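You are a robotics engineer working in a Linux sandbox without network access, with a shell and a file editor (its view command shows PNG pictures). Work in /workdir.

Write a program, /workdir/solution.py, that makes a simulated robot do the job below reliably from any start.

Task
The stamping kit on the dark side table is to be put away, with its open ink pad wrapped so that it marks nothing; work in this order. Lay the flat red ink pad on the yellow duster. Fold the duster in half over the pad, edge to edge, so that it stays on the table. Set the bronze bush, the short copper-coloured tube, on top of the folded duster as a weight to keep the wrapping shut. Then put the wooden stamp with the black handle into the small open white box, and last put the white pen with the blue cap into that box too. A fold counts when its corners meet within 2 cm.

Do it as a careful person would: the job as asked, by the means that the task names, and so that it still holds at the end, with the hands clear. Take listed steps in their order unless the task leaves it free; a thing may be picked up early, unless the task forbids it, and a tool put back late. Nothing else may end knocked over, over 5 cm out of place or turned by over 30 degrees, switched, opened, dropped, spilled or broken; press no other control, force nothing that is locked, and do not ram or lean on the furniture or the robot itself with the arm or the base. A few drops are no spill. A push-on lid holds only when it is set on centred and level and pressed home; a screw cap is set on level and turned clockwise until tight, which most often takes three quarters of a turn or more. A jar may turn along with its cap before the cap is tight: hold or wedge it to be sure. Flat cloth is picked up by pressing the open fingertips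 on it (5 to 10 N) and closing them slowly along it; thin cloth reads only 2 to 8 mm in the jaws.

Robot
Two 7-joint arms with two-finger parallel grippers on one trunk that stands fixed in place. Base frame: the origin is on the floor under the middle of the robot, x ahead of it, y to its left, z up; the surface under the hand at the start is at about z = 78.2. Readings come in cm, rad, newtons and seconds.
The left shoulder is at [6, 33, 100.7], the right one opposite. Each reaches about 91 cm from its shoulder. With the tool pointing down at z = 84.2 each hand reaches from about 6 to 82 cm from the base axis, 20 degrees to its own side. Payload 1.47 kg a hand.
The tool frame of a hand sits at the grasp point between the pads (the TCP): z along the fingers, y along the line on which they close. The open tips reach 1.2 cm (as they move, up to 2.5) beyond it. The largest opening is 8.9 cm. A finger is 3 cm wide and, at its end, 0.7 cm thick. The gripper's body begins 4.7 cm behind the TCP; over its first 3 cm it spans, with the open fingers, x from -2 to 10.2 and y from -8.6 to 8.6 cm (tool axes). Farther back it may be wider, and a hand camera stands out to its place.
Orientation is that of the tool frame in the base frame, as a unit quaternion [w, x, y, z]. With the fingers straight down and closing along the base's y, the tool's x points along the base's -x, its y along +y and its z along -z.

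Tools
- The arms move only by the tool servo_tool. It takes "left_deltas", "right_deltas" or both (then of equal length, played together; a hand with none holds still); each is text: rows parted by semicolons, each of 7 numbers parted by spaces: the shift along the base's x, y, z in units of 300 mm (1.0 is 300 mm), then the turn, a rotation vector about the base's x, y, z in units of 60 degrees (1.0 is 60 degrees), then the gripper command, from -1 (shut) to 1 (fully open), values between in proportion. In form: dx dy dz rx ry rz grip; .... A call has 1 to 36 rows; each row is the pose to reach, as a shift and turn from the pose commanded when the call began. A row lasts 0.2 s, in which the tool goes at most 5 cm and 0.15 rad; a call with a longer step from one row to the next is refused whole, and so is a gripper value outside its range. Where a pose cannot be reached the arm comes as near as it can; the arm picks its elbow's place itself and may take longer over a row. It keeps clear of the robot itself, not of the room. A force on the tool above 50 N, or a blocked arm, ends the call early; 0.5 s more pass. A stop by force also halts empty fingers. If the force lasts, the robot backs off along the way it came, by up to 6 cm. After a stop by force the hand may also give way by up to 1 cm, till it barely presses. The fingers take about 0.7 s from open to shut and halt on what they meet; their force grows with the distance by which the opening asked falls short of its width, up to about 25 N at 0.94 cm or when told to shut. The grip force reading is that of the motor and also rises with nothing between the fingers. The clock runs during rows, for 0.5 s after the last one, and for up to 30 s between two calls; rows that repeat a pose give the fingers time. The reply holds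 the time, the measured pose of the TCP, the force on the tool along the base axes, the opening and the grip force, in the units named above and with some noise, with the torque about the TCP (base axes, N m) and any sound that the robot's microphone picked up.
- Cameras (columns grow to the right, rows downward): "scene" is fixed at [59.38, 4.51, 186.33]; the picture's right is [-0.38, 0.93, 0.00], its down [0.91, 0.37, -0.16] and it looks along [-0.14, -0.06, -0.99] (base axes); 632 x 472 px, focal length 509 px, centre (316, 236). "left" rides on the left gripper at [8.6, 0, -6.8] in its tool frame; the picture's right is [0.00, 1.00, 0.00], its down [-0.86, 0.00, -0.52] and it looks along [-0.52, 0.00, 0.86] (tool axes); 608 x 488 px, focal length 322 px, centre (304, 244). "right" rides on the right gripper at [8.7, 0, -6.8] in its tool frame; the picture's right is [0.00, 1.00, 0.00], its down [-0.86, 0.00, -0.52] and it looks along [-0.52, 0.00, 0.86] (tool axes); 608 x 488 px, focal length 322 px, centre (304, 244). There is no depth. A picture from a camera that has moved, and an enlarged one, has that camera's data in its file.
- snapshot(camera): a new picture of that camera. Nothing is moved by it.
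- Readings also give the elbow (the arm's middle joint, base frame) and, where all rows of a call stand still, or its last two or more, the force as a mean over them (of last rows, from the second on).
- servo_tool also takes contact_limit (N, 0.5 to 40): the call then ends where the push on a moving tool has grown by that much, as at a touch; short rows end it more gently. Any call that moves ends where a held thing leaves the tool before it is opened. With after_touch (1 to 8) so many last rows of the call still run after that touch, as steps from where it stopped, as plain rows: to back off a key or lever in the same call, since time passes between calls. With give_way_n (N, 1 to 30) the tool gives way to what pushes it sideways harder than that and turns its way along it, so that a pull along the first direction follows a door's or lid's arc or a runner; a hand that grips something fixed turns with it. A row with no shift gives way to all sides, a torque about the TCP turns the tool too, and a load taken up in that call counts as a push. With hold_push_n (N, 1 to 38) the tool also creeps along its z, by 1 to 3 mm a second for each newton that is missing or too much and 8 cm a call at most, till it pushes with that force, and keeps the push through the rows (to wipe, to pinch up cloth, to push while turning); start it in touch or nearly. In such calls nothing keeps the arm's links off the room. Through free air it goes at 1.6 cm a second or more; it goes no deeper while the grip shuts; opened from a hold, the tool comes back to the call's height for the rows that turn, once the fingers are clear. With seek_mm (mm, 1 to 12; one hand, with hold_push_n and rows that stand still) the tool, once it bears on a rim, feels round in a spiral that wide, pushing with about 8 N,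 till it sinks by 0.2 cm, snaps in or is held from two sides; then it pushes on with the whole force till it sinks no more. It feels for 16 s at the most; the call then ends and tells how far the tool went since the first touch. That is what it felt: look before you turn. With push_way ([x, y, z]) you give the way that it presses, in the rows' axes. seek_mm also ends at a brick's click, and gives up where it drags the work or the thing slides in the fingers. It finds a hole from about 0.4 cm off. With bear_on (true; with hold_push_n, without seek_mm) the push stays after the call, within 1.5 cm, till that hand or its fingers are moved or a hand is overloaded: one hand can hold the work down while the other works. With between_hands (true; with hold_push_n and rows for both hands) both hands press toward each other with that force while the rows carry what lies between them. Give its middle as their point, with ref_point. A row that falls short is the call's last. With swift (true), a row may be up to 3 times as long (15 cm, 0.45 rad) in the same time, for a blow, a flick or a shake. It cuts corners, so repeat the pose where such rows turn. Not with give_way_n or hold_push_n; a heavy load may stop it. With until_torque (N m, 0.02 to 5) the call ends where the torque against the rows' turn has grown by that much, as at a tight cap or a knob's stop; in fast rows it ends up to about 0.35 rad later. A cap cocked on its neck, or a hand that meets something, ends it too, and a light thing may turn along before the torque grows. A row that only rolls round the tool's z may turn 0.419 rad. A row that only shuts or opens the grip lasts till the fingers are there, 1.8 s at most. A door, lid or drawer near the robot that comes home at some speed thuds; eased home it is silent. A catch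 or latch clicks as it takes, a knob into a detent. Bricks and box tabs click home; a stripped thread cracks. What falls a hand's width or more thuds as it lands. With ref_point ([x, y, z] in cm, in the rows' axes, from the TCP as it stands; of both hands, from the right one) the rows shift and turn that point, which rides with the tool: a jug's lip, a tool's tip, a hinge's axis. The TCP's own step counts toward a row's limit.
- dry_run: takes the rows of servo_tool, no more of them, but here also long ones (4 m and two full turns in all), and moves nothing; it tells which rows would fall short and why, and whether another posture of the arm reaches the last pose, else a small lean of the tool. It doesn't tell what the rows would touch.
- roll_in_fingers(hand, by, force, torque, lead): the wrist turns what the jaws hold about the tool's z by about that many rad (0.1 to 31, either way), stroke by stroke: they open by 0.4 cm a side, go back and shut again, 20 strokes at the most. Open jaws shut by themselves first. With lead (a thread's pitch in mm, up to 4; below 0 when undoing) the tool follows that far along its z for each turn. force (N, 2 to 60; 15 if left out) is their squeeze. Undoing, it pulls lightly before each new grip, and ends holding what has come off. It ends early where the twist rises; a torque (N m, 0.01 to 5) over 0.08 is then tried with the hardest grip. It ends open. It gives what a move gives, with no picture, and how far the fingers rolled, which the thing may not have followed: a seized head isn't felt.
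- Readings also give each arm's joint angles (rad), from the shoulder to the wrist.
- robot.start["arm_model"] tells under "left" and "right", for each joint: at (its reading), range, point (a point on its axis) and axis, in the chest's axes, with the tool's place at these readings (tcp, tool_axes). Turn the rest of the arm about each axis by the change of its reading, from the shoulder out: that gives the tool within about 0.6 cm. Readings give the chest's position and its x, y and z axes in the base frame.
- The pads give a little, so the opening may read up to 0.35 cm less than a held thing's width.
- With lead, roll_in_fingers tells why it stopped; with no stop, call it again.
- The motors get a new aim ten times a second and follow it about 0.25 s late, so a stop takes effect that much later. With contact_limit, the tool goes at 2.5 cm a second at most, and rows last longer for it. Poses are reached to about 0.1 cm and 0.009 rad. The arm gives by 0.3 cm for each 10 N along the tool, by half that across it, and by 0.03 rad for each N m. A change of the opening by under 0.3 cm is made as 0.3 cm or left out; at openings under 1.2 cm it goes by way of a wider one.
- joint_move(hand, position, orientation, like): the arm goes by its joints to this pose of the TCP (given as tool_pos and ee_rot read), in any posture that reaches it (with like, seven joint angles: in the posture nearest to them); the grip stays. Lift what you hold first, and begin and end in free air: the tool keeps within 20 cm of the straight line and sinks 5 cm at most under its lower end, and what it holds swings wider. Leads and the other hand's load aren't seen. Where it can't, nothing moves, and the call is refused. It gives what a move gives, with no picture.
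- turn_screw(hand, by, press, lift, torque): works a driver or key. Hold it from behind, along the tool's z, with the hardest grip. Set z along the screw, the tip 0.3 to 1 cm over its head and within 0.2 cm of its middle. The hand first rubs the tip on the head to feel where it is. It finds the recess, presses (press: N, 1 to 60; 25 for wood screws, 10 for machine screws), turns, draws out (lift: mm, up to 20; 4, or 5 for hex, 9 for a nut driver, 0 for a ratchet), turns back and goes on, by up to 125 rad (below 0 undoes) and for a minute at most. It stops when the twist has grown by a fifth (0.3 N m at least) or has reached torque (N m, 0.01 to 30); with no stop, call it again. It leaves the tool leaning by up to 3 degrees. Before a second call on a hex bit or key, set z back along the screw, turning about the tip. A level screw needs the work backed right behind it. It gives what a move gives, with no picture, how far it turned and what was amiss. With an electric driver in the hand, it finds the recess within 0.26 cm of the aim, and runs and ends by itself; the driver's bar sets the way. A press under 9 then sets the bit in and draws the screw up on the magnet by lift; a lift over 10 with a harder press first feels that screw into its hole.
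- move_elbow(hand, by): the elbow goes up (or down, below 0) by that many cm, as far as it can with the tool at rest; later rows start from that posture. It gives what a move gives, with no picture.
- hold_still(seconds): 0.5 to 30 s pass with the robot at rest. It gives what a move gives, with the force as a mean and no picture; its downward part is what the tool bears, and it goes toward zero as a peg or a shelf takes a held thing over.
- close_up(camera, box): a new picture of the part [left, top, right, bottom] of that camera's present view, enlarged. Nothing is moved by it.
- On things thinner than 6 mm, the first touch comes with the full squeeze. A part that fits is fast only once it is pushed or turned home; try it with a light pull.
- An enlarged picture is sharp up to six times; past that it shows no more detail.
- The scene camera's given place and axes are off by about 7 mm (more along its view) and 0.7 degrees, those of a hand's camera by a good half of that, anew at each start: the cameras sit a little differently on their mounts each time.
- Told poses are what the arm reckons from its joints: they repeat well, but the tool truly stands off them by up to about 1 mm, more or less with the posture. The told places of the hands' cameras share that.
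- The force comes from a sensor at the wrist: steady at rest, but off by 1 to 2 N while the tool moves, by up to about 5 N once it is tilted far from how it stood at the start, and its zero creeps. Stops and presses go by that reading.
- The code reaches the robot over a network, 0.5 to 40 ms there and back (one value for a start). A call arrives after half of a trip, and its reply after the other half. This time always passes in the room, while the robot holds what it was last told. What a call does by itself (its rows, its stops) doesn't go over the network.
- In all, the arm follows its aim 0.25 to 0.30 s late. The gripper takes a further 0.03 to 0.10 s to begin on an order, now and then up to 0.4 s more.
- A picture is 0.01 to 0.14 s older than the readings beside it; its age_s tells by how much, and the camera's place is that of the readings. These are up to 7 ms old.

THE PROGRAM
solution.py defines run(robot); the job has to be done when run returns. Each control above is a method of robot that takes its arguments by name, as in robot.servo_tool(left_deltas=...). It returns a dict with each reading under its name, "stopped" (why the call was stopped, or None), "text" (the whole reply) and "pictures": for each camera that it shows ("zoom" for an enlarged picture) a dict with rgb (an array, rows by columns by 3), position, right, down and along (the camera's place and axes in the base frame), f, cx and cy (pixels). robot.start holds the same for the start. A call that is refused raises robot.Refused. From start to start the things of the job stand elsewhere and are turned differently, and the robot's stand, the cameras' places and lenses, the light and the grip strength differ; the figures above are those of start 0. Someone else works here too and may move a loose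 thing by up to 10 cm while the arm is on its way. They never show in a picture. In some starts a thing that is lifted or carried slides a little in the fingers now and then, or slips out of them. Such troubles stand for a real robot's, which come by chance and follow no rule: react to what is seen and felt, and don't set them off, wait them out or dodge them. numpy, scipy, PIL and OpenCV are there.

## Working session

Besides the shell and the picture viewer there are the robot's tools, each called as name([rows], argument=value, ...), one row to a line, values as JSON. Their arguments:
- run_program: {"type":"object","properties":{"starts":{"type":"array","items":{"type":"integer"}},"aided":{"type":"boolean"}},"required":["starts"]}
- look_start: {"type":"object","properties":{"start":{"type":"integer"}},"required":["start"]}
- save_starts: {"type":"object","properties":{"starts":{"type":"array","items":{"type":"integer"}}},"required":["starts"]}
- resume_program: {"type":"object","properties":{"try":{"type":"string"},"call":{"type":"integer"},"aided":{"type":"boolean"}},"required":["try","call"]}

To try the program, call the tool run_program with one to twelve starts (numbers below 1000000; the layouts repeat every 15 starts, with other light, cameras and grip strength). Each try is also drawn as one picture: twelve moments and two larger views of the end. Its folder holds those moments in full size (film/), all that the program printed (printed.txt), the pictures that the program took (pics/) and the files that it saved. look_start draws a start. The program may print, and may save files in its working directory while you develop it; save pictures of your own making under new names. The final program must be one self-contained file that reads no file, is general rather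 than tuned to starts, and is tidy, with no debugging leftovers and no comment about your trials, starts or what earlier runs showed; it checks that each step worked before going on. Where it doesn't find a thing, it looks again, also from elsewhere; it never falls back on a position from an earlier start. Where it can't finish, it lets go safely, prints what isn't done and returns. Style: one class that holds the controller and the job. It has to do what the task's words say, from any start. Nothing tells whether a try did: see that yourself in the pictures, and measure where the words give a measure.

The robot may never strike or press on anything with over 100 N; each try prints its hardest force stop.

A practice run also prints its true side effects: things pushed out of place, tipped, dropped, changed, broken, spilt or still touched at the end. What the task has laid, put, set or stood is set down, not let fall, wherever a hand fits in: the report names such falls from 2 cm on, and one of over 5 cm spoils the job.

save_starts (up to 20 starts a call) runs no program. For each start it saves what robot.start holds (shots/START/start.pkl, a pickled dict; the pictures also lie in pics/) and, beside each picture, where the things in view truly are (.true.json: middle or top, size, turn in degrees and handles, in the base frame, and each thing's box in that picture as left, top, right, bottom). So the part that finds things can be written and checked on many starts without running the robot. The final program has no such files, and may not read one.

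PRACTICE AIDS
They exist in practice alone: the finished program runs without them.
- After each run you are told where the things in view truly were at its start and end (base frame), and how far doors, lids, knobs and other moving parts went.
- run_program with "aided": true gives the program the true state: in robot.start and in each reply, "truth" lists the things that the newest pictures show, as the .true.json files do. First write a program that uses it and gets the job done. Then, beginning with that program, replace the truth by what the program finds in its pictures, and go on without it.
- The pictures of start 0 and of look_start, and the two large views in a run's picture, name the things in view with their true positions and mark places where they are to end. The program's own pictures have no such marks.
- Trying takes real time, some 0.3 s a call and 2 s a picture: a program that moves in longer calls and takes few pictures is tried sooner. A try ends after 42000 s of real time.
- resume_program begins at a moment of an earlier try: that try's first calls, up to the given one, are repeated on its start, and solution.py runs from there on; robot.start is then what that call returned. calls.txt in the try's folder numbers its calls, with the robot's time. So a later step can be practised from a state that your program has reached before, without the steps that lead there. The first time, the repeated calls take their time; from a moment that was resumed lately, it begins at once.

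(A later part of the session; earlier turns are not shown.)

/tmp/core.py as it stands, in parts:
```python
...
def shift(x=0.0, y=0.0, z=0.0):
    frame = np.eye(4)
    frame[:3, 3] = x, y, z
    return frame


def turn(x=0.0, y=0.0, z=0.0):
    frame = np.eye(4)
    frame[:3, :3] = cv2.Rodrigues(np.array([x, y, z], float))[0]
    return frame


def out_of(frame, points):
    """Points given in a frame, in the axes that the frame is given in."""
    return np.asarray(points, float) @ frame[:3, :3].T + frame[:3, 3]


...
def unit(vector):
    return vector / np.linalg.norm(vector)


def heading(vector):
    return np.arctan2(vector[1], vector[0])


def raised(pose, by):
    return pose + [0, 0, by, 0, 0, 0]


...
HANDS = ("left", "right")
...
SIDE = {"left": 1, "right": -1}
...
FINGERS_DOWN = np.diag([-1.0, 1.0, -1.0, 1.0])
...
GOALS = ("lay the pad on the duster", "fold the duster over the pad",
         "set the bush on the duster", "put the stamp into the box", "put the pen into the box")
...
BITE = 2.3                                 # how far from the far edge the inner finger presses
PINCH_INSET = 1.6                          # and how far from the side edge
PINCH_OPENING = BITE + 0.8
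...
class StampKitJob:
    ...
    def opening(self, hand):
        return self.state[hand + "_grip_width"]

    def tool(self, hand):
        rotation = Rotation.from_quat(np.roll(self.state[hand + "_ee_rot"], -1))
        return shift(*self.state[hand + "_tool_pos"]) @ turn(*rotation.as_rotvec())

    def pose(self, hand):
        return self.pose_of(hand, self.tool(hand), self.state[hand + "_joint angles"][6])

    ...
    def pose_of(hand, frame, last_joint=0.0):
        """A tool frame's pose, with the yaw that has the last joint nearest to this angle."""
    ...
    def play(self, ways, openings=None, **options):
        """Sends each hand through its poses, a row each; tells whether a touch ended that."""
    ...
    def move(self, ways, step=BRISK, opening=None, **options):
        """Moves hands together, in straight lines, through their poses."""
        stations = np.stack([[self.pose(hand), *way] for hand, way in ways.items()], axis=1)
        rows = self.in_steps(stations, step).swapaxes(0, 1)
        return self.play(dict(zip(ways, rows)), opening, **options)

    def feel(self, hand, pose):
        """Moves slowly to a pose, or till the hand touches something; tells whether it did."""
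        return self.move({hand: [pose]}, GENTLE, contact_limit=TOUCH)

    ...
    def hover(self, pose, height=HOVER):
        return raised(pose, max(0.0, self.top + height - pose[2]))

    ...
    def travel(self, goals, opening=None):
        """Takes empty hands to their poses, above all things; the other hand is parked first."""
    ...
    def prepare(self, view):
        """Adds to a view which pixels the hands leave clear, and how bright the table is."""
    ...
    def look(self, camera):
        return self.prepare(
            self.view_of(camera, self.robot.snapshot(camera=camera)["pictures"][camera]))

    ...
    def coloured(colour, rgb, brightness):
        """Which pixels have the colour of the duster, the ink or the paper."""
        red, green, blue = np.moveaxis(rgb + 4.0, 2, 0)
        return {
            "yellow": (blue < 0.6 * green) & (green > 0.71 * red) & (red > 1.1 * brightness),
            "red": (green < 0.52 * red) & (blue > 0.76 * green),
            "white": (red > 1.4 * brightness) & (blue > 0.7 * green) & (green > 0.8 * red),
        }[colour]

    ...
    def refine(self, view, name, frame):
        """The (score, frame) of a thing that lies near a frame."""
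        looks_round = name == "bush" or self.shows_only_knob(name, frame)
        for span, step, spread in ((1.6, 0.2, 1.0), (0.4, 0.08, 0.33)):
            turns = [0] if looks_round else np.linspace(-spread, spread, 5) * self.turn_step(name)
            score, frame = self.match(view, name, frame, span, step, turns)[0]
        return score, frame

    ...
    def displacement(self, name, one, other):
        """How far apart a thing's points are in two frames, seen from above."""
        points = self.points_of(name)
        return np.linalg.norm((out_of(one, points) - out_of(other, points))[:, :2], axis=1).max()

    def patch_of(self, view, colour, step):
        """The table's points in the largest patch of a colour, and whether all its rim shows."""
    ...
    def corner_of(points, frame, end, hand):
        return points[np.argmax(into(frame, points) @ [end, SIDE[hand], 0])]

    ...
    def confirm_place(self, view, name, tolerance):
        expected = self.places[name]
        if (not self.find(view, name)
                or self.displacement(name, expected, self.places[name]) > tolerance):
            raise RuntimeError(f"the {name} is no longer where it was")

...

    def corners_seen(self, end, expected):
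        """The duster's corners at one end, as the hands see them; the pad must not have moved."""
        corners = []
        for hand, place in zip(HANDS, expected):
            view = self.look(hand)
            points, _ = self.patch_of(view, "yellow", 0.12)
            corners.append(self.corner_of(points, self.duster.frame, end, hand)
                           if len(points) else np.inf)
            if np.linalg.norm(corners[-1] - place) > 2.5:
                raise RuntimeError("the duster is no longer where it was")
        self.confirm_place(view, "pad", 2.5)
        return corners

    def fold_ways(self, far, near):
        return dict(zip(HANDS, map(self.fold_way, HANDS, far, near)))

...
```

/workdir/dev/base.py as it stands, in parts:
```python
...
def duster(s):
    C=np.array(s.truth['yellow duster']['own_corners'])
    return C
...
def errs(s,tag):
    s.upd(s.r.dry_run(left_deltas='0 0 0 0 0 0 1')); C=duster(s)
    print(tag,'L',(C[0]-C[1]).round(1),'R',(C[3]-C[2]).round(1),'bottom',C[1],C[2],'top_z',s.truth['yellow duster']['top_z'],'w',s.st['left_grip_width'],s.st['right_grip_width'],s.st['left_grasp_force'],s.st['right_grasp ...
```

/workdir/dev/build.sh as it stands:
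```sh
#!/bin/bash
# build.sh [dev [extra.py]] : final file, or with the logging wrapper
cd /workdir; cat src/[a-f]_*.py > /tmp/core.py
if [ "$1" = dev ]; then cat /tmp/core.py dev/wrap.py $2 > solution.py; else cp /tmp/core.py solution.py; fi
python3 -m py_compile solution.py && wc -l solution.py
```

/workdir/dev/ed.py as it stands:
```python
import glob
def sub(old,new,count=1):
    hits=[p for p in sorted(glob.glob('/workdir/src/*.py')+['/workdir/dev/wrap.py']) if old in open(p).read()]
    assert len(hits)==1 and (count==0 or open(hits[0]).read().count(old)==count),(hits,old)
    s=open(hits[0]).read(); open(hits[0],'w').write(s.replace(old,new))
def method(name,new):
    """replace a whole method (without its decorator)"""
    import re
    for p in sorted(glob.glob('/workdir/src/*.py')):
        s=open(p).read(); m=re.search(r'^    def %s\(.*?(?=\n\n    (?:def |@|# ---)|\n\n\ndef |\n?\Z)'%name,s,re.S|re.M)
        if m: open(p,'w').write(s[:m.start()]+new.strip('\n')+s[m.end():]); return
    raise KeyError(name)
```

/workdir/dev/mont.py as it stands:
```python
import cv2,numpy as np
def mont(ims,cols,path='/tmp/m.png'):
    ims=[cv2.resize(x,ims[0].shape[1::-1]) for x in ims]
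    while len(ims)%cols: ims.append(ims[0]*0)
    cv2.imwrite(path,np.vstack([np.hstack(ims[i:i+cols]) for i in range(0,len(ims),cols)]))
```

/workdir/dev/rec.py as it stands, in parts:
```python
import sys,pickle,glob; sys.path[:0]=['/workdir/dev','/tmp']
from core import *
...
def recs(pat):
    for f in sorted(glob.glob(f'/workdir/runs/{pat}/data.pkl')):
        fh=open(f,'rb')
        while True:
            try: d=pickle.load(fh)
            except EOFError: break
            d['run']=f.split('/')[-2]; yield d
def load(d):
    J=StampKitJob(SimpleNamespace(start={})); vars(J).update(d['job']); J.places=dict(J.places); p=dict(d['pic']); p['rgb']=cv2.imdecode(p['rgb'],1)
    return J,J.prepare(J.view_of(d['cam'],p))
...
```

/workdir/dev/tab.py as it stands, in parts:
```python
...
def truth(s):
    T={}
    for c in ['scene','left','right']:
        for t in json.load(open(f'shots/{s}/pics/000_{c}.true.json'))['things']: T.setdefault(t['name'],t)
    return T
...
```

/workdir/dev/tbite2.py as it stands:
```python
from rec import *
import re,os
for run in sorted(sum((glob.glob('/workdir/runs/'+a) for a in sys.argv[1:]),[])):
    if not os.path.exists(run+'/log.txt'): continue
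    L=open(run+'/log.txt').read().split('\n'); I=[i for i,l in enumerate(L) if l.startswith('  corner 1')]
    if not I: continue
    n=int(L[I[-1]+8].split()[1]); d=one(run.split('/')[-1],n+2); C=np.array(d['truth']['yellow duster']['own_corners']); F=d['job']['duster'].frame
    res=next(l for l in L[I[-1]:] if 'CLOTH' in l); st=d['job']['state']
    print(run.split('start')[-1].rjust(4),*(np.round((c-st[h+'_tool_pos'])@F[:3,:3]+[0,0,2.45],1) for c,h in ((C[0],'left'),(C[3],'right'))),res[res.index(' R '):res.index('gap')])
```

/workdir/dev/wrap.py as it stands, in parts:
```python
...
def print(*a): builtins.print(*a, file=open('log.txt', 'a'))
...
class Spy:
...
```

```bash
cd /workdir; cat > dev/tcol.py <<'EOF'
from rec import *
import os
rows=[]
for run in sorted(glob.glob('/workdir/runs/01[3579]_*')+glob.glob('/workdir/runs/021_*')):
    for cam in ('left','right','zoom'):
        best=[]
        for f in sorted(glob.glob(run+f'/pics/*_{cam}.png'))[:9]:
            rgb=cv2.imread(f)[::3,::3,::-1].reshape(-1,3)+4.; r,g,b=rgb.T
            brown=(g<.82*r)&(g>.6*r)&(r<140); y=(g-b>45)&(g>.8*r)&(b<.8*g)&(g-b>2.5*(r-g))
            if y.sum()>300 and brown.any(): best.append((np.percentile(b[y]/g[y],75),np.median(r[brown]),np.median(rgb[y],0),np.median(rgb[brown],0),f))
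        if best: rows.append(max(best,key=lambda t:t[0]))
rows.sort(key=lambda t:-t[0])
for t in rows[:14]+rows[-5:]: print('%.2f %3.0f'%t[:2],t[2],t[3],t[4][14:])
print(len(rows),np.percentile([t[0] for t in rows],[10,50,75,90]))
print([ '%.2f'%t[0] for t in rows if 'zoom' in t[4]][:6])
mont([cv2.resize(cv2.imread(t[4]),(400,320)) for t in rows[:6]],3)
EOF
python3 dev/tcol.py
```

```text
0.79  80 [240. 223. 172.] [80. 61. 51.] 013_start6/pics/064_left.png
0.76  91 [259. 259. 193.] [91. 69. 57.] 015_start82/pics/028_right.png
0.76 102 [238.  214.  127.5] [102.  78.  65.] 015_start59/pics/089_right.png
0.76 107 [229. 224. 166.] [107.  80.  68.] 021_start527092/pics/083_right.png
0.75  79 [259. 240. 166.] [79. 61. 52.] 017_start47/pics/043_left.png
0.74 104 [249. 225. 148.] [104.  75.  63.] 021_start57326/pics/107_right.png
0.73  84 [258. 239. 165.] [84. 61. 44.] 015_start64/pics/114_right.png
0.73  81 [254. 230. 157.] [81. 59. 44.] 021_start47764/pics/127_right.png
0.72 106 [259. 259. 173.] [106.  77.  64.] 021_start92828/pics/060_right.png
0.72  84 [238. 226. 153.] [84. 64. 56.] 013_start25/pics/064_left.png
0.72  99 [242. 229. 161.] [99. 72. 59.] 017_start103/pics/105_right.png
0.71  95 [258. 233. 161.] [95. 71. 59.] 021_start640188/pics/023_left.png
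0.71  78 [259. 251. 166.] [78. 56. 41.] 013_start4/pics/115_right.png
0.71  81 [258. 236. 157.] [81. 59. 42.] 017_start109/pics/114_right.png
0.38  53 [189. 159.  59.] [53. 38. 30.] 017_start111/pics/062_zoom.png
0.38  60 [190. 158.  58.] [60. 43. 33.] 015_start57/pics/108_zoom.png
0.37  59 [190. 153.  56.] [59. 40. 31.] 015_start100/pics/111_zoom.png
0.37  54 [188. 160.  59.] [54. 40. 32.] 019_start131/pics/130_zoom.png
0.37  56 [188. 161.  58.] [56. 41. 32.] 019_start157/pics/162_zoom.png
144 [0.38 0.49 0.58 0.7 ]
['0.43', '0.42', '0.42', '0.41', '0.41', '0.41']
```

View /tmp/m.png

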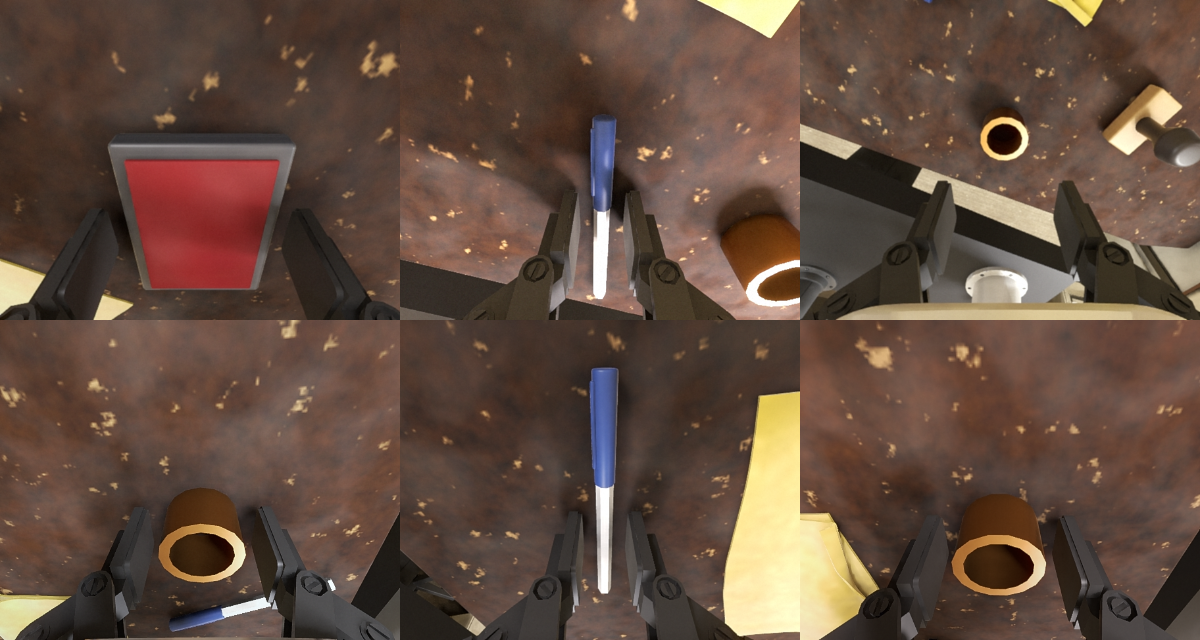

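```bash
cd /workdir; cat > /tmp/e.py <<'EOF'
import sys; sys.path.insert(0,'/workdir/dev')
from ed import *
sub('''        return {
            "yellow": (blue < 0.6 * green) & (green > 0.71 * red) & (red > 1.1 * brightness),''','''        deep, pale = (blue < 0.6 * green) & (green > 0.71 * red), green - blue > 42 + red - green
        return {
            "yellow": (deep | pale) & (red > 1.1 * brightness),''')
method('corners_seen','''
    def corners_seen(self, end, expected):
        """The duster's corners at one end, corrected by what the hands see of them."""
        corners = {}
        for hand, place in zip(HANDS, expected):
            view = self.look(hand)
            points, _ = self.patch_of(view, "yellow", 0.12)
            corner = self.corner_of(points, self.duster.frame, end, hand) if len(points) else np.inf
            if np.linalg.norm(corner - place) < 2:
                corners[hand] = corner
        if not corners:
            raise RuntimeError("the duster is no longer where it was")
        self.confirm_place(view, "pad", 2)
        return [corners.get(hand, place) for hand, place in zip(HANDS, expected)]
''')
EOF
python3 /tmp/e.py; dev/build.sh dev; cat > dev/tcorner.py <<'EOF'
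from rec import *
import os
def aug(rgb,k,cast):
    lin=(rgb/255.)**2.2*k*np.array(cast); over=np.maximum(lin.max(2,keepdims=True)-1,0)
    return (255*np.clip(lin+.12*over,0,1)**(1/2.2)).astype(np.uint8)
V=[(1,(1,1,1)),(1.9,(1,1,1)),(2.6,(1,1,1.1)),(1.9,(1.08,1,.85)),(.5,(.95,1,1.15))]
res={i:[] for i in range(len(V))}
for run in sorted(sum((glob.glob('/workdir/runs/'+a) for a in sys.argv[1:]),[])):
    R=list(recs(run.split('/')[-1])); k=0
    for a,b in zip(R,R[1:]):
        if a['cam']=='left' and b['cam']=='right' and b['n']==a['n']+1 and a['n']>10:
            end=1 if a['job']['state']['left_grip_width']>2 else -1
            for d in (a,b):
                C=np.array(d['truth']['yellow duster']['own_corners'])[{('left',1):0,('left',-1):1,('right',-1):2,('right',1):3}[d['cam'],end]]
                for i,(g,c) in enumerate(V):
                    J,v=load(d); v.rgb=aug(v.rgb,g,c); J.prepare(v); P,_=J.patch_of(v,'yellow',.12)
                    e=np.linalg.norm((J.corner_of(P,J.duster.frame,end,d['cam'])-C)[:2]) if len(P) else 99
                    s,F=J.refine(v,'pad',J.places['pad']) if d is b else (1,J.places['pad'])
                    res[i].append((e,s,J.displacement('pad',F,J.places['pad'])))
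                    if e>.6 or s<.45: print(d['run'],d['n'],d['cam'],end,V[i],'e %.2f s %.2f'%(e,s),v.brightness)
for i,r in res.items(): r=np.array(r); print(V[i],len(r),'corner',np.percentile(r[:,0],[50,95,100]),'pad',r[:,1].min().round(2),r[:,2].max().round(2))
EOF
(python3 dev/tcorner.py '017_*' '013_*' > /tmp/p1.txt 2>&1 &); python3 dev/tcorner.py '019_*' '015_*' > /tmp/p2.txt 2>&1; sleep 45; cat /tmp/p1.txt /tmp/p2.txt | tail -50
```

```text
1414 solution.py
013_start11 111 right -1 (2.6, (1, 1, 1.1)) e 10.39 s 0.62 116.0
013_start25 90 right -1 (2.6, (1, 1, 1.1)) e 1.10 s 0.73 119.0
013_start4 57 right -1 (2.6, (1, 1, 1.1)) e 9.81 s 0.54 112.0
013_start9 82 right -1 (2.6, (1, 1, 1.1)) e 2.90 s 0.66 110.0
017_start101 67 right -1 (2.6, (1, 1, 1.1)) e 1.02 s 0.64 108.0
017_start106 46 right -1 (2.6, (1, 1, 1.1)) e 0.64 s 0.66 107.0
017_start108 68 right -1 (2.6, (1, 1, 1.1)) e 0.82 s 0.68 104.0
017_start111 120 right -1 (2.6, (1, 1, 1.1)) e 1.52 s 0.70 110.0
017_start47 115 right -1 (2.6, (1, 1, 1.1)) e 0.84 s 0.66 124.0
(1, (1, 1, 1)) 80 corner [0.16 0.27 0.37] pad 0.56 0.4
(1.9, (1, 1, 1)) 80 corner [0.16 0.3  0.51] pad 0.55 0.4
(2.6, (1, 1, 1.1)) 80 corner [ 0.2   1.12 10.39] pad 0.5 0.36
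(1.9, (1.08, 1, 0.85)) 80 corner [0.16 0.27 0.37] pad 0.55 0.36
(0.5, (0.95, 1, 1.15)) 80 corner [0.15 0.3  0.41] pad 0.56 0.4
015_start100 77 right -1 (2.6, (1, 1, 1.1)) e 10.16 s 0.60 121.0
015_start23 88 right -1 (2.6, (1, 1, 1.1)) e 0.89 s 0.72 105.0
015_start47 76 right -1 (2.6, (1, 1, 1.1)) e 0.81 s 0.66 124.0
015_start57 56 right -1 (2.6, (1, 1, 1.1)) e 0.79 s 0.68 113.0
015_start58 57 right -1 (2.6, (1, 1, 1.1)) e 0.66 s 0.70 112.0
015_start82 76 right -1 (2.6, (1, 1, 1.1)) e 0.72 s 0.70 119.0
019_start157 170 right -1 (2.6, (1, 1, 1.1)) e 0.71 s 0.71 118.0
(1, (1, 1, 1)) 64 corner [0.13 0.27 0.37] pad 0.53 0.4
(1.9, (1, 1, 1)) 64 corner [0.14 0.27 0.37] pad 0.53 0.4
(2.6, (1, 1, 1.1)) 64 corner [ 0.17  0.78 10.16] pad 0.51 0.4
(1.9, (1.08, 1, 0.85)) 64 corner [0.14 0.29 0.37] pad 0.53 0.4
(0.5, (0.95, 1, 1.15)) 64 corner [0.14 0.3  0.37] pad 0.52 0.4
```

```bash
cd /workdir; python3 - <<'EOF'
import sys; sys.path.insert(0,'/workdir/dev')
from ed import *
sub("if np.linalg.norm(corner - place) < 2:","if np.linalg.norm(corner - place) < 1.5:")
sub("PINCH_INSET = 1.6 ","PINCH_INSET = 1.1 ")
EOF
cat > /tmp/x.py <<'EOF'

_Dev = Dev
class Dev(_Dev):
    def goals_left(s): return [g for g in super().goals_left() if g in GOALS[:2]]
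EOF
dev/build.sh dev /tmp/x.py
```

```text
1418 solution.py
```

run_program(starts=[71510,527092,573205,92828,131], aided=true)

```text
start 71510: the program ran to its end; ended at 132 s after 56 calls; force stops 0; side effects: none; picture: runs/022_start71510/film.png
truly, at the start (base frame, cm): red ink pad middle [46.1, 16.7, 77.9], turned 7.0 degrees; yellow duster middle [57.1, -7.3, 77.4], its own corners [[68.4, 4.0, 77.4], [46.6, 4.1, 77.4], [46.3, -17.9, 77.4], [68.1, -18.1, 77.4]], 100% lying open; side table top top [54.3, -7.1, 77.3], turned -179.0 degrees; bronze bush middle [42.4, -40.3, 78.8], turned -120.0 degrees; paid stamp middle [39.2, -28.6, 81.2], turned -136.0 degrees; small white box middle [62.4, -38.8, 80.8], turned -49.0 degrees; ballpoint pen middle [34.7, -10.2, 77.7], turned 64.0 degrees; mini oven flex middle [77.3, -46.6, 108.5]; microwave flex middle [77.3, -44.3, 94.4]; picking list middle [64.9, 18.0, 77.3], its own corners [[53.6, 24.1, 77.3], [55.4, 9.4, 77.3], [76.2, 12.0, 77.3], [74.4, 26.7, 77.3]], 100% lying open
truly, at the end (base frame, cm): red ink pad middle [52.1, -6.8, 78.0], turned -92.0 degrees; yellow duster middle [51.3, -7.2, 77.8], its own corners [[47.0, 4.0, 78.3], [47.1, 4.1, 77.4], [46.7, -17.8, 77.4], [46.7, -17.4, 78.3]], 50% lying open; side table top top [54.3, -7.1, 77.3], turned -179.0 degrees; bronze bush middle [42.4, -40.3, 78.8], turned -120.0 degrees; paid stamp middle [39.2, -28.6, 81.2], turned -136.0 degrees; small white box middle [62.4, -38.8, 80.8], turned -49.0 degrees; ballpoint pen middle [34.7, -10.2, 77.7], turned 64.0 degrees

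start 527092: the program ran to its end; ended at 130 s after 57 calls; force stops 0; side effects: none; picture: runs/022_start527092/film.png
truly, at the start (base frame, cm): red ink pad middle [33.6, 13.5, 78.2], turned -34.0 degrees; yellow duster middle [56.2, -3.4, 77.6], its own corners [[66.8, 8.5, 77.6], [45.0, 7.5, 77.6], [45.9, -14.5, 77.6], [67.7, -13.5, 77.7]], 100% lying open; side table top top [53.3, -3.3, 77.5], turned -176.0 degrees; bronze bush middle [37.6, -23.0, 79.0], turned 47.0 degrees; paid stamp middle [44.7, -37.4, 81.4], turned -170.0 degrees; small white box middle [67.4, -28.1, 81.0], turned 35.0 degrees; ballpoint pen middle [34.0, -13.6, 78.0], turned 27.0 degrees; picking list middle [62.6, 22.4, 77.6], its own corners [[51.0, 27.8, 77.6], [53.5, 13.3, 77.6], [74.2, 16.9, 77.6], [71.6, 31.5, 77.6]], 100% lying open
truly, at the end (base frame, cm): red ink pad middle [51.2, -3.3, 78.3], turned -89.0 degrees; yellow duster middle [50.3, -3.6, 78.1], its own corners [[45.4, 7.3, 78.6], [45.4, 7.5, 77.6], [46.2, -14.4, 77.6], [46.5, -14.2, 78.5]], 50% lying open; side table top top [53.3, -3.3, 77.5], turned -176.0 degrees; bronze bush middle [37.6, -23.0, 79.0], turned 47.0 degrees; paid stamp middle [44.7, -37.4, 81.4], turned -170.0 degrees; small white box middle [67.4, -28.1, 81.0], turned 35.0 degrees; ballpoint pen middle [34.0, -13.6, 78.0], turned 27.0 degrees

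start 573205: the program ran to its end; ended at 187 s after 88 calls; force stops 0; side effects: none; picture: runs/022_start573205/film.png
truly, at the start (base frame, cm): red ink pad middle [35.5, 11.8, 77.9], turned -101.0 degrees; yellow duster middle [55.5, -18.5, 77.3], its own corners [[67.8, -8.4, 77.3], [46.1, -6.0, 77.3], [43.6, -27.8, 77.3], [65.3, -30.3, 77.3]], 100% lying open; side table top top [52.7, -18.0, 77.2], turned 175.0 degrees; bronze bush middle [41.8, -37.3, 78.7], turned -162.0 degrees; paid stamp middle [31.8, -49.0, 81.1], turned 169.0 degrees; small white box middle [63.5, -47.8, 80.7], turned -2.0 degrees; ballpoint pen middle [36.1, -18.8, 77.7], turned -117.0 degrees; mini oven flex middle [71.5, -59.6, 108.4]; microwave flex middle [71.7, -57.3, 94.3]
truly, at the end (base frame, cm): red ink pad middle [46.4, -13.9, 78.0], turned -97.0 degrees; yellow duster middle [45.6, -14.3, 77.8], its own corners [[42.2, -2.8, 78.2], [42.5, -2.6, 77.3], [39.9, -24.4, 77.3], [40.1, -24.2, 78.2]], 49% lying open; side table top top [52.7, -18.0, 77.2], turned 175.0 degrees; bronze bush middle [41.8, -37.3, 78.7], turned -162.0 degrees; paid stamp middle [31.8, -49.0, 81.1], turned 169.0 degrees; small white box middle [63.5, -47.8, 80.7], turned -2.0 degrees; ballpoint pen middle [31.9, -19.8, 77.7], turned -72.0 degrees

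start 92828: the program ran to its end; ended at 176 s after 79 calls; force stops 0; side effects: none; picture: runs/022_start92828/film.png
truly, at the start (base frame, cm): red ink pad middle [31.2, 19.6, 79.4], turned 176.0 degrees; yellow duster middle [54.8, -6.2, 78.9], its own corners [[66.3, 4.8, 78.9], [44.5, 5.5, 78.9], [43.7, -16.5, 78.9], [65.5, -17.2, 78.9]], 100% lying open; side table top top [52.0, -5.9, 78.8], turned 180.0 degrees; bronze bush middle [38.7, -0.4, 80.3], turned 86.0 degrees; paid stamp middle [52.5, -22.7, 82.7], turned -2.0 degrees; small white box middle [51.3, -38.5, 82.3], turned -49.0 degrees; ballpoint pen middle [46.2, 15.3, 79.2], turned 123.0 degrees; picking list middle [63.2, 19.0, 78.8], its own corners [[52.0, 25.3, 78.8], [53.4, 10.6, 78.8], [74.3, 12.6, 78.8], [72.9, 27.4, 78.8]], 100% lying open; office light switch middle [73.4, 46.9, 116.4], turned to 50.0 degrees (shut 0.0, open 50.0)
truly, at the end (base frame, cm): red ink pad middle [48.7, -5.5, 79.5], turned 88.0 degrees; yellow duster middle [47.8, -6.0, 79.3], its own corners [[43.6, 5.2, 79.8], [43.7, 5.5, 78.9], [42.9, -16.4, 78.9], [43.3, -16.3, 79.8]], 50% lying open; side table top top [52.0, -5.9, 78.8], turned 180.0 degrees; bronze bush middle [38.7, -0.4, 80.3], turned 86.0 degrees; paid stamp middle [52.5, -22.7, 82.7], turned -2.0 degrees; small white box middle [51.3, -38.5, 82.3], turned -49.0 degrees; ballpoint pen middle [46.2, 15.3, 79.2], turned 123.0 degrees
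truly, parts that move: office light switch turns from 0 (shut) to 50 (open) degrees: 50 at the start, 50 to 50 on the way, 50 at the end

start 131: the program ran to its end; ended at 237 s after 108 calls; force stops 0; side effects: none; picture: runs/022_start131/film.png
truly, at the start (base frame, cm): red ink pad middle [35.4, 23.6, 78.3], turned 27.0 degrees; yellow duster middle [56.7, -6.0, 77.7], its own corners [[68.1, 5.2, 77.7], [46.3, 5.5, 77.8], [45.8, -16.5, 77.7], [67.6, -16.9, 77.8]], 100% lying open; side table top top [53.9, -5.8, 77.7], turned -180.0 degrees; bronze bush middle [42.1, -15.1, 79.1], turned 171.0 degrees; paid stamp middle [38.4, -31.8, 81.5], turned -92.0 degrees; small white box middle [66.1, -32.0, 81.1], turned 82.0 degrees; ballpoint pen middle [36.7, 1.7, 78.1], turned -22.0 degrees
truly, at the end (base frame, cm): red ink pad middle [50.4, -5.5, 78.4], turned -91.0 degrees; yellow duster middle [49.5, -5.8, 78.2], its own corners [[45.5, 5.5, 78.7], [45.3, 5.6, 77.7], [44.7, -16.4, 77.7], [44.9, -16.0, 78.8]], 49% lying open; side table top top [53.9, -5.8, 77.7], turned -180.0 degrees; bronze bush middle [36.2, -15.7, 79.1], turned 170.0 degrees; paid stamp middle [38.4, -31.8, 81.5], turned -92.0 degrees; small white box middle [66.1, -32.0, 81.1], turned 82.0 degrees; ballpoint pen middle [36.1, 2.4, 78.1], turned -112.0 degrees
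```

```bash
cd /workdir; python3 dev/tbite.py '022_*'; python3 dev/tbite2.py '022_*' | tr -s ' '; echo 'PINCH_INSET = 2.0' >> /tmp/x.py; dev/build.sh dev /tmp/x.py
```

```text
022    131  | b0 2.18 b1 1.96 in 1.25 z 2.54 2.49 w 0.23 0.23 Fz  6.3 | b0 2.48 b1 2.31 in 1.01 z 2.55 2.53 w 0.19 0.19 Fz  5.2 gap 1.02 1.19
022 527092  | b0 2.26 b1 2.09 in 1.22 z 2.49 2.43 w 0.23 0.23 Fz  6.0 | b0 2.25 b1 2.16 in 1.18 z 2.56 2.50 w 0.23 0.23 Fz  5.2 gap 1.02 0.97
022 573205  | b0 2.28 b1 2.10 in 1.32 z 2.59 2.55 w 0.32 0.25 Fz  5.6 | b0 2.34 b1 2.16 in 1.03 z 2.56 2.52 w 0.21 0.21 Fz  5.5 gap 0.97 0.94
022  71510  | b0 2.23 b1 1.96 in 1.28 z 2.58 2.51 w 0.25 0.25 Fz  5.9 | b0 2.26 b1 2.08 in 1.18 z 2.52 2.46 w 0.32 0.22 Fz  6.5 gap 0.91 0.98
022  92828  | b0 2.29 b1 2.11 in 1.30 z 2.58 2.52 w 0.25 0.25 Fz  6.2 | b0 2.20 b1 1.98 in 1.02 z 2.56 2.50 w 0.28 0.28 Fz  5.8 gap 0.95 0.99
 131 [ 0.1 1.1 -0. ] [-0. -0.9 -0.1] R [0.2 0.4 1.1] 
527092 [0.1 1. 0. ] [-0. -1.1 -0.1] R [0.3 0.2 0.9] 
573205 [ 0.1 1.2 -0. ] [ 0.1 -0.8 -0.1] R [0.2 0.2 0.9] 
71510 [0. 1.1 0. ] [ 0. -1. -0.1] R [0. 0.4 0.9] 
92828 [ 0. 1. -0.1] [ 0. -0.9 -0.1] R [0.4 0.1 0.9] 
1419 solution.py
```

run_program(starts=[71510,527092,92828], aided=true)

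```text
start 71510: the program ran to its end; ended at 132 s after 57 calls; force stops 0; side effects: none; picture: runs/023_start71510/film.png
truly, at the start (base frame, cm): red ink pad middle [46.1, 16.7, 77.9], turned 7.0 degrees; yellow duster middle [57.1, -7.3, 77.4], its own corners [[68.4, 4.0, 77.4], [46.6, 4.1, 77.4], [46.3, -17.9, 77.4], [68.1, -18.1, 77.4]], 100% lying open; side table top top [54.3, -7.1, 77.3], turned -179.0 degrees; bronze bush middle [42.4, -40.3, 78.8], turned -120.0 degrees; paid stamp middle [39.2, -28.6, 81.2], turned -136.0 degrees; small white box middle [62.4, -38.8, 80.8], turned -49.0 degrees; ballpoint pen middle [34.7, -10.2, 77.7], turned 64.0 degrees; mini oven flex middle [77.3, -46.6, 108.5]; microwave flex middle [77.3, -44.3, 94.4]; picking list middle [64.9, 18.0, 77.3], its own corners [[53.6, 24.1, 77.3], [55.4, 9.4, 77.3], [76.2, 12.0, 77.3], [74.4, 26.7, 77.3]], 100% lying open
truly, at the end (base frame, cm): red ink pad middle [52.4, -7.2, 78.0], turned 89.0 degrees; yellow duster middle [51.5, -7.2, 77.8], its own corners [[47.5, 4.1, 78.3], [47.2, 4.1, 77.4], [46.8, -17.8, 77.4], [46.8, -17.3, 78.3]], 49% lying open; side table top top [54.3, -7.1, 77.3], turned -179.0 degrees; bronze bush middle [42.4, -40.3, 78.8], turned -120.0 degrees; paid stamp middle [39.2, -28.6, 81.2], turned -136.0 degrees; small white box middle [62.4, -38.8, 80.8], turned -49.0 degrees; ballpoint pen middle [34.7, -10.2, 77.7], turned 64.0 degrees

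start 527092: the program ran to its end; ended at 131 s after 57 calls; force stops 0; side effects: none; picture: runs/023_start527092/film.png
truly, at the start (base frame, cm): red ink pad middle [33.6, 13.5, 78.2], turned -34.0 degrees; yellow duster middle [56.2, -3.4, 77.6], its own corners [[66.8, 8.5, 77.6], [45.0, 7.5, 77.6], [45.9, -14.5, 77.6], [67.7, -13.5, 77.7]], 100% lying open; side table top top [53.3, -3.3, 77.5], turned -176.0 degrees; bronze bush middle [37.6, -23.0, 79.0], turned 47.0 degrees; paid stamp middle [44.7, -37.4, 81.4], turned -170.0 degrees; small white box middle [67.4, -28.1, 81.0], turned 35.0 degrees; ballpoint pen middle [34.0, -13.6, 78.0], turned 27.0 degrees; picking list middle [62.6, 22.4, 77.6], its own corners [[51.0, 27.8, 77.6], [53.5, 13.3, 77.6], [74.2, 16.9, 77.6], [71.6, 31.5, 77.6]], 100% lying open
truly, at the end (base frame, cm): red ink pad middle [51.2, -3.3, 78.3], turned -89.0 degrees; yellow duster middle [50.4, -3.6, 78.1], its own corners [[45.4, 7.3, 78.5], [45.4, 7.5, 77.6], [46.3, -14.4, 77.6], [46.5, -14.1, 78.5]], 50% lying open; side table top top [53.3, -3.3, 77.5], turned -176.0 degrees; bronze bush middle [37.6, -23.0, 79.0], turned 47.0 degrees; paid stamp middle [44.7, -37.4, 81.4], turned -170.0 degrees; small white box middle [67.4, -28.1, 81.0], turned 35.0 degrees; ballpoint pen middle [34.0, -13.6, 78.0], turned 27.0 degrees

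start 92828: the program ran to its end; ended at 128 s after 57 calls; force stops 0; side effects: none; picture: runs/023_start92828/film.png
truly, at the start (base frame, cm): red ink pad middle [31.2, 19.6, 79.4], turned 176.0 degrees; yellow duster middle [54.8, -6.2, 78.9], its own corners [[66.3, 4.8, 78.9], [44.5, 5.5, 78.9], [43.7, -16.5, 78.9], [65.5, -17.2, 78.9]], 100% lying open; side table top top [52.0, -5.9, 78.8], turned 180.0 degrees; bronze bush middle [38.7, -0.4, 80.3], turned 86.0 degrees; paid stamp middle [52.5, -22.7, 82.7], turned -2.0 degrees; small white box middle [51.3, -38.5, 82.3], turned -49.0 degrees; ballpoint pen middle [46.2, 15.3, 79.2], turned 123.0 degrees; picking list middle [63.2, 19.0, 78.8], its own corners [[52.0, 25.3, 78.8], [53.4, 10.6, 78.8], [74.3, 12.6, 78.8], [72.9, 27.4, 78.8]], 100% lying open; office light switch middle [73.4, 46.9, 116.4], turned to 50.0 degrees (shut 0.0, open 50.0)
truly, at the end (base frame, cm): red ink pad middle [50.1, -5.3, 79.5], turned 87.0 degrees; yellow duster middle [49.2, -5.9, 79.3], its own corners [[45.4, 5.5, 79.8], [45.1, 5.5, 78.9], [44.3, -16.5, 78.9], [44.3, -15.9, 79.8]], 49% lying open; side table top top [52.0, -5.9, 78.8], turned 180.0 degrees; bronze bush middle [38.7, -0.4, 80.3], turned 86.0 degrees; paid stamp middle [52.5, -22.7, 82.7], turned -2.0 degrees; small white box middle [51.3, -38.5, 82.3], turned -49.0 degrees; ballpoint pen middle [46.2, 15.3, 79.2], turned 123.0 degrees
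truly, parts that move: office light switch turns from 0 (shut) to 50 (open) degrees: 50 at the start, 50 to 50 on the way, 50 at the end
```

```bash
cd /workdir; python3 dev/tbite.py '023_*'; python3 dev/tbite2.py '023_*' | tr -s ' '
```

```text
023 527092  | b0 2.37 b1 2.17 in 2.12 z 2.48 2.42 w 0.23 0.23 Fz  5.1 | b0 2.27 b1 2.13 in 2.03 z 2.53 2.48 w 0.23 0.23 Fz  5.2 gap 0.92 0.97
023  71510  | b0 2.21 b1 2.00 in 2.15 z 2.56 2.54 w 0.29 0.29 Fz  6.3 | b0 2.26 b1 2.12 in 2.01 z 2.50 2.46 w 0.29 0.29 Fz  5.2 gap 0.95 1.03
023  92828  | b0 2.21 b1 2.08 in 2.19 z 2.57 2.51 w 0.25 0.25 Fz  6.4 | b0 2.27 b1 2.06 in 2.00 z 2.56 2.51 w 0.28 0.28 Fz  6.2 gap 0.95 1.08
527092 [ 0. 1.9 -0. ] [-0. -1.9 -0. ] R [0.2 0.3 0.9] 
71510 [ 0. 1.9 -0.1] [ 0. -1.8 -0. ] R [0. 0.5 0.9] 
92828 [ 0.1 2. -0.1] [-0. -1.9 -0.1] R [0. 0.6 0.9] 
```

```bash
cd /workdir; for s in 527092 71510 573205; do awk '{print}' runs/021_start$s/calls.txt | awk 'p ~ /snapshot/ && $0 ~ /snapshot/ {printf "%s ", $1} {p=$0}'; echo; done; cat > /tmp/x.py <<'EOF'

def run(robot):
    spy = Spy(robot); J = spy.job = Dev(spy)
    for h in HANDS: spy.snapshot(camera=h)
    spy.close_up(camera='right', box=[230, 190, 380, 310])
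    C = np.array(spy.truth['yellow duster']['own_corners'])
    for h, c in zip(HANDS, C[[0, 3]]): builtins.print(h, J.pose(h), J.opening(h), J.state[h + '_contact_force'], J.state[h + '_grasp_force'], c - J.pose(h)[:3] + [0, 0, 2.45])
EOF
dev/build.sh dev /tmp/x.py
```

```text
3 6 39 46 
3 6 39 46 
3 6 71 78 
1421 solution.py
```

resume_program(try="021_start527092", call=42, aided=true)

```text
start 527092: the program ran to its end; ended at 107 s after 3 calls; force stops 0; side effects: desk duster is still touched; picture: runs/024_start527092/film.png
truly, at the start (base frame, cm): red ink pad middle [33.6, 13.5, 78.2], turned -34.0 degrees; yellow duster middle [56.2, -3.4, 77.6], its own corners [[66.8, 8.5, 77.6], [45.0, 7.5, 77.6], [45.9, -14.5, 77.6], [67.7, -13.5, 77.7]], 100% lying open; side table top top [53.3, -3.3, 77.5], turned -176.0 degrees; bronze bush middle [37.6, -23.0, 79.0], turned 47.0 degrees; paid stamp middle [44.7, -37.4, 81.4], turned -170.0 degrees; small white box middle [67.4, -28.1, 81.0], turned 35.0 degrees; ballpoint pen middle [34.0, -13.6, 78.0], turned 27.0 degrees; picking list middle [62.6, 22.4, 77.6], its own corners [[51.0, 27.8, 77.6], [53.5, 13.3, 77.6], [74.2, 16.9, 77.6], [71.6, 31.5, 77.6]], 100% lying open
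truly, at the end (base frame, cm): red ink pad middle [51.3, -3.1, 78.3], turned -89.0 degrees; yellow duster middle [56.2, -3.4, 77.6], its own corners [[66.8, 8.5, 77.6], [45.0, 7.5, 77.6], [45.9, -14.5, 77.6], [67.7, -13.5, 77.7]], 100% lying open; side table top top [53.3, -3.3, 77.5], turned -176.0 degrees; bronze bush middle [37.6, -23.0, 79.0], turned 47.0 degrees; small white box middle [67.4, -28.1, 81.0], turned 35.0 degrees; ballpoint pen middle [34.0, -13.6, 78.0], turned 27.0 degrees; picking list middle [62.6, 22.4, 77.6], its own corners [[51.0, 27.8, 77.6], [53.5, 13.3, 77.6], [74.2, 16.9, 77.6], [71.6, 31.5, 77.6]], 100% lying open; microwave flex middle [78.2, -39.2, 94.6]; mini oven flex middle [78.4, -41.5, 108.7]; fire extinguisher middle [66.1, 48.6, 70.5], turned -86.0 degrees
left [66.23  6.87 80.11  4.75  0.   -0.  ] 3.08 [0.4, -0.1, 1.0] 0.0 [ 0.57  1.63 -0.06]
right [ 66.9  -11.81  80.17  -1.53   0.    -0.  ] 3.08 [0.0, 0.6, 1.0] 0.1 [ 0.8  -1.69 -0.02]
```

resume_program(try="021_start527092", call=43, aided=true)

```text
start 527092: the program ran to its end; ended at 110 s after 3 calls; force stops 0; side effects: desk duster is still touched; picture: runs/025_start527092/film.png
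truly, at the start (base frame, cm): red ink pad middle [33.6, 13.5, 78.2], turned -34.0 degrees; yellow duster middle [56.2, -3.4, 77.6], its own corners [[66.8, 8.5, 77.6], [45.0, 7.5, 77.6], [45.9, -14.5, 77.6], [67.7, -13.5, 77.7]], 100% lying open; side table top top [53.3, -3.3, 77.5], turned -176.0 degrees; bronze bush middle [37.6, -23.0, 79.0], turned 47.0 degrees; paid stamp middle [44.7, -37.4, 81.4], turned -170.0 degrees; small white box middle [67.4, -28.1, 81.0], turned 35.0 degrees; ballpoint pen middle [34.0, -13.6, 78.0], turned 27.0 degrees; picking list middle [62.6, 22.4, 77.6], its own corners [[51.0, 27.8, 77.6], [53.5, 13.3, 77.6], [74.2, 16.9, 77.6], [71.6, 31.5, 77.6]], 100% lying open
truly, at the end (base frame, cm): red ink pad middle [51.4, -3.1, 78.3], turned -89.0 degrees; yellow duster middle [56.2, -3.4, 77.6], its own corners [[65.0, 8.3, 77.6], [45.4, 7.5, 77.6], [46.2, -14.4, 77.6], [66.4, -13.0, 77.6]], 96% lying open; side table top top [53.3, -3.3, 77.5], turned -176.0 degrees; bronze bush middle [37.6, -23.0, 79.0], turned 47.0 degrees; paid stamp middle [44.7, -37.4, 81.4], turned -170.0 degrees; small white box middle [67.4, -28.1, 81.0], turned 35.0 degrees; ballpoint pen middle [34.0, -13.6, 78.0], turned 27.0 degrees; picking list middle [62.6, 22.4, 77.6], its own corners [[51.0, 27.8, 77.6], [53.5, 13.3, 77.6], [74.2, 16.9, 77.6], [71.6, 31.5, 77.6]], 100% lying open; microwave flex middle [78.2, -39.2, 94.6]; mini oven flex middle [78.4, -41.5, 108.7]; fire extinguisher middle [66.1, 48.6, 70.5], turned -86.0 degrees
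left [64.92  6.74 80.06  4.75  0.01 -0.01] 0.23 [1.2, -0.4, 5.4] 21.5 [ 0.08  1.56 -0.01]
right [ 65.54 -11.87  80.11  -1.53   0.     0.  ] 0.23 [1.5, 0.8, 5.7] 21.1 [ 0.86 -1.13 -0.06]
```

resume_program(try="021_start527092", call=44, aided=true)

```text
start 527092: the program ran to its end; ended at 113 s after 3 calls; force stops 0; side effects: desk duster is still touched; picture: runs/026_start527092/film.png
truly, at the start (base frame, cm): red ink pad middle [33.6, 13.5, 78.2], turned -34.0 degrees; yellow duster middle [56.2, -3.4, 77.6], its own corners [[66.8, 8.5, 77.6], [45.0, 7.5, 77.6], [45.9, -14.5, 77.6], [67.7, -13.5, 77.7]], 100% lying open; side table top top [53.3, -3.3, 77.5], turned -176.0 degrees; bronze bush middle [37.6, -23.0, 79.0], turned 47.0 degrees; paid stamp middle [44.7, -37.4, 81.4], turned -170.0 degrees; small white box middle [67.4, -28.1, 81.0], turned 35.0 degrees; ballpoint pen middle [34.0, -13.6, 78.0], turned 27.0 degrees; picking list middle [62.6, 22.4, 77.6], its own corners [[51.0, 27.8, 77.6], [53.5, 13.3, 77.6], [74.2, 16.9, 77.6], [71.6, 31.5, 77.6]], 100% lying open
truly, at the end (base frame, cm): red ink pad middle [51.4, -3.1, 78.3], turned -89.0 degrees; yellow duster middle [53.3, -3.6, 79.9], its own corners [[55.1, 7.9, 85.4], [45.4, 7.5, 77.6], [46.2, -14.4, 77.6], [56.6, -13.6, 84.9]], 58% lying open; side table top top [53.3, -3.3, 77.5], turned -176.0 degrees; bronze bush middle [37.6, -23.0, 79.0], turned 47.0 degrees; paid stamp middle [44.7, -37.4, 81.4], turned -170.0 degrees; small white box middle [67.4, -28.1, 81.0], turned 35.0 degrees; ballpoint pen middle [34.0, -13.6, 78.0], turned 27.0 degrees; picking list middle [62.6, 22.4, 77.6], its own corners [[51.0, 27.8, 77.6], [53.5, 13.3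, 77.6], [74.2, 16.9, 77.6], [71.6, 31.5, 77.6]], 100% lying open; microwave flex middle [78.2, -39.2, 94.6]; mini oven flex middle [78.4, -41.5, 108.7]
left [55.06  6.4  87.8   4.76 -0.01  0.01] 0.23 [0.6, -2.2, 0.3] 20.8 [0.04 1.5  0.05]
right [ 55.93 -12.4   87.88  -1.53  -0.    -0.01] 0.23 [0.1, 2.5, 0.1] 21.3 [ 0.67 -1.2  -0.53]
```

```bash
cd /workdir; python3 - <<'EOF'
import sys,glob,cv2; sys.path.insert(0,'dev')
from mont import mont
mont([cv2.resize(cv2.imread(sorted(glob.glob(f'runs/{r}_start527092/pics/*_{c}.png'))[-1]),(456,366)) for r in ('024','025') for c in ('left','right','zoom')],3)
EOF
```

```text
(no output)
```

View /tmp/m.png

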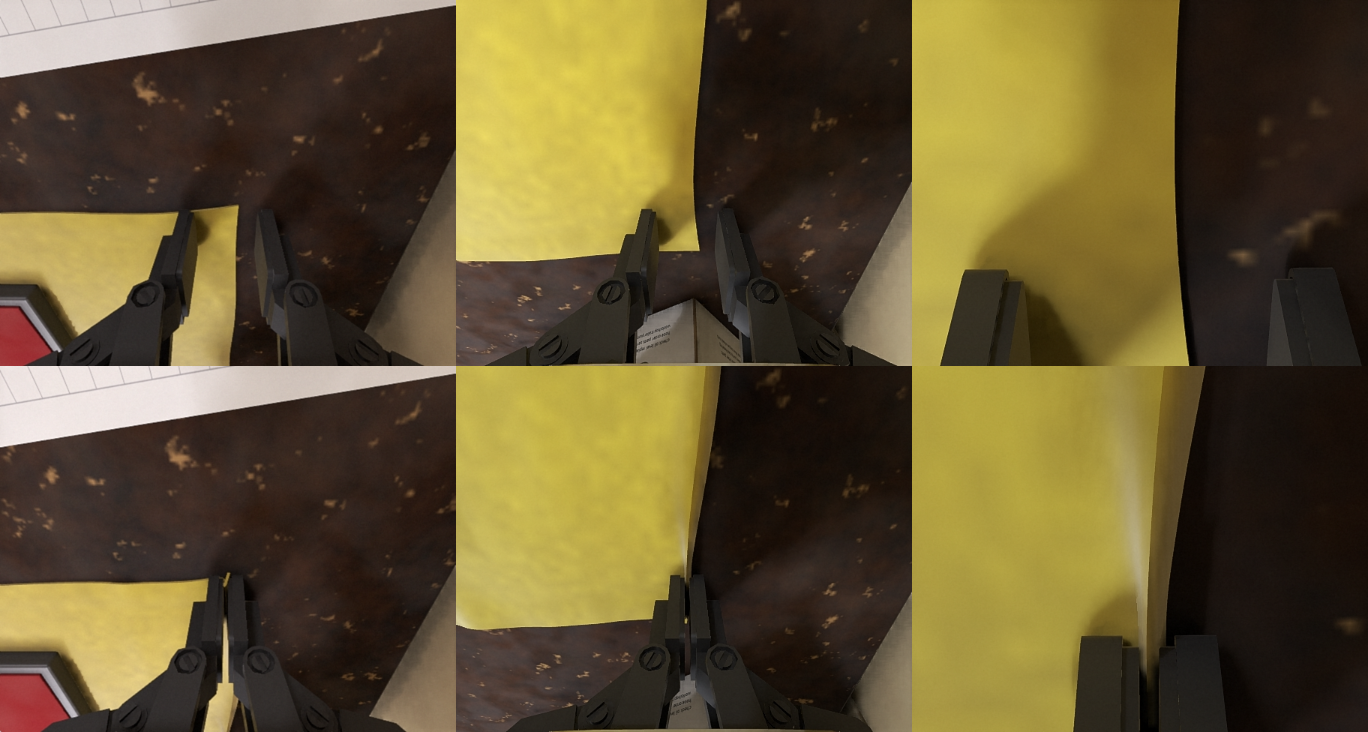

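```bash
cd /workdir; cat > dev/x_pinch.py <<'EOF'

def run(robot):
    spy = Spy(robot); J = spy.job = Dev(spy)
    J.top = spy.truth['side table top']['top'][2]; t = spy.truth['side table top']
    J.table = shift(*t['top']) @ turn(z=np.radians(t['yaw'] + 180)) @ shift(-3, -1); J.table_half = np.array([26.7, 40.3])
    rng = np.random.default_rng(int(1e3 * abs(sum(robot.start['pictures']['scene']['position']))) + SEED)
    J.move({h: [np.array([40, 15 * s, J.top + 20, 2 * s, 0, 0])] for h, s in SIDE.items()})
    conds = [CONDS[i] for i in rng.permutation(len(CONDS))]
    for end, idx in ((1, [0, 3]), (-1, [1, 2])):
        C = np.array(spy.truth['yellow duster']['own_corners']); away = unit((C[0] - C[1] + C[3] - C[2]) * [1, 1, 0]); left = np.cross([0, 0, 1], away)
        force = FORCES[rng.integers(len(FORCES))]; P, par = {}, {}
        for h, c in zip(HANDS, C[idx]):
            a, b, bite = par[h] = conds.pop()
            spot = c - end * bite * away - SIDE[h] * INSET * left; spot[2] = J.top + 2.6
            P[h] = J.pose_of(h, shift(*spot) @ turn(z=heading(away) - np.pi / 2) @ FINGERS_DOWN)
            P[h][4:] = (-end * a * away - SIDE[h] * b * left)[:2]; P[h][:2] -= 2.45 * P[h][4:]
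        out = np.r_[end * away * PINCH_OPENING / 2, 0, 0, 0]
        J.travel({h: J.hover(p + out) for h, p in P.items()}, PINCH_OPENING)
        J.move({h: [raised(p + out, 2)] for h, p in P.items()})
        for h, p in P.items(): J.feel(h, raised(p + out, -0.6))
        shut = np.r_[0, 0, np.linspace(0, 1, ROWS), 1, 1]
        J.play({h: J.pose(h) - np.outer(shut, out) for h in P}, PINCH_OPENING * (1 - shut), hold_push_n=force)
        spy.snapshot(camera='right'); D = np.array(spy.truth['yellow duster']['own_corners'])[idx]; Q = {h: J.tool(h) for h in HANDS}; W = {h: J.opening(h) for h in HANDS}
        J.move({h: [raised(J.pose(h) - 0.7 * out, 3)] for h in HANDS}, 1.5)
        spy.snapshot(camera='right'); E = np.array(spy.truth['yellow duster']['own_corners'])[idx]
        for h, d, e in zip(HANDS, D, E):
            A = np.array([end * away, SIDE[h] * left, [0, 0, 1]])
            print('RES', par[h], force, h[0], end, 'w', W[h], J.opening(h), 'lean', np.round(-(A @ Q[h][:3, 2])[:2], 3).tolist(), np.round(A @ (d - out_of(Q[h], [0, 0, 2.45])), 1), np.round(A @ (e - out_of(J.tool(h), [0, 0, 2.45])), 1))
        if end == 1:
            J.move({h: [raised(J.pose(h) + 0.7 * out, -2.7)] for h in HANDS}, 1.5); J.play({h: [J.pose(h)] * 3 for h in HANDS}, 3.1)
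            J.move({h: [J.hover(J.pose(h))] for h in HANDS}); spy.snapshot(camera='right')
EOF
(cat dev/x_pinch.py; echo "SEED, INSET, ROWS, FORCES = 0, 1.6, 7, [6]; CONDS = [(.03, 0, 2.3), (-.03, 0, 2.3), (0, .03, 2.3), (0, -.03, 2.3)]") > /tmp/x.py; dev/build.sh dev /tmp/x.py
```

```text
1446 solution.py
```

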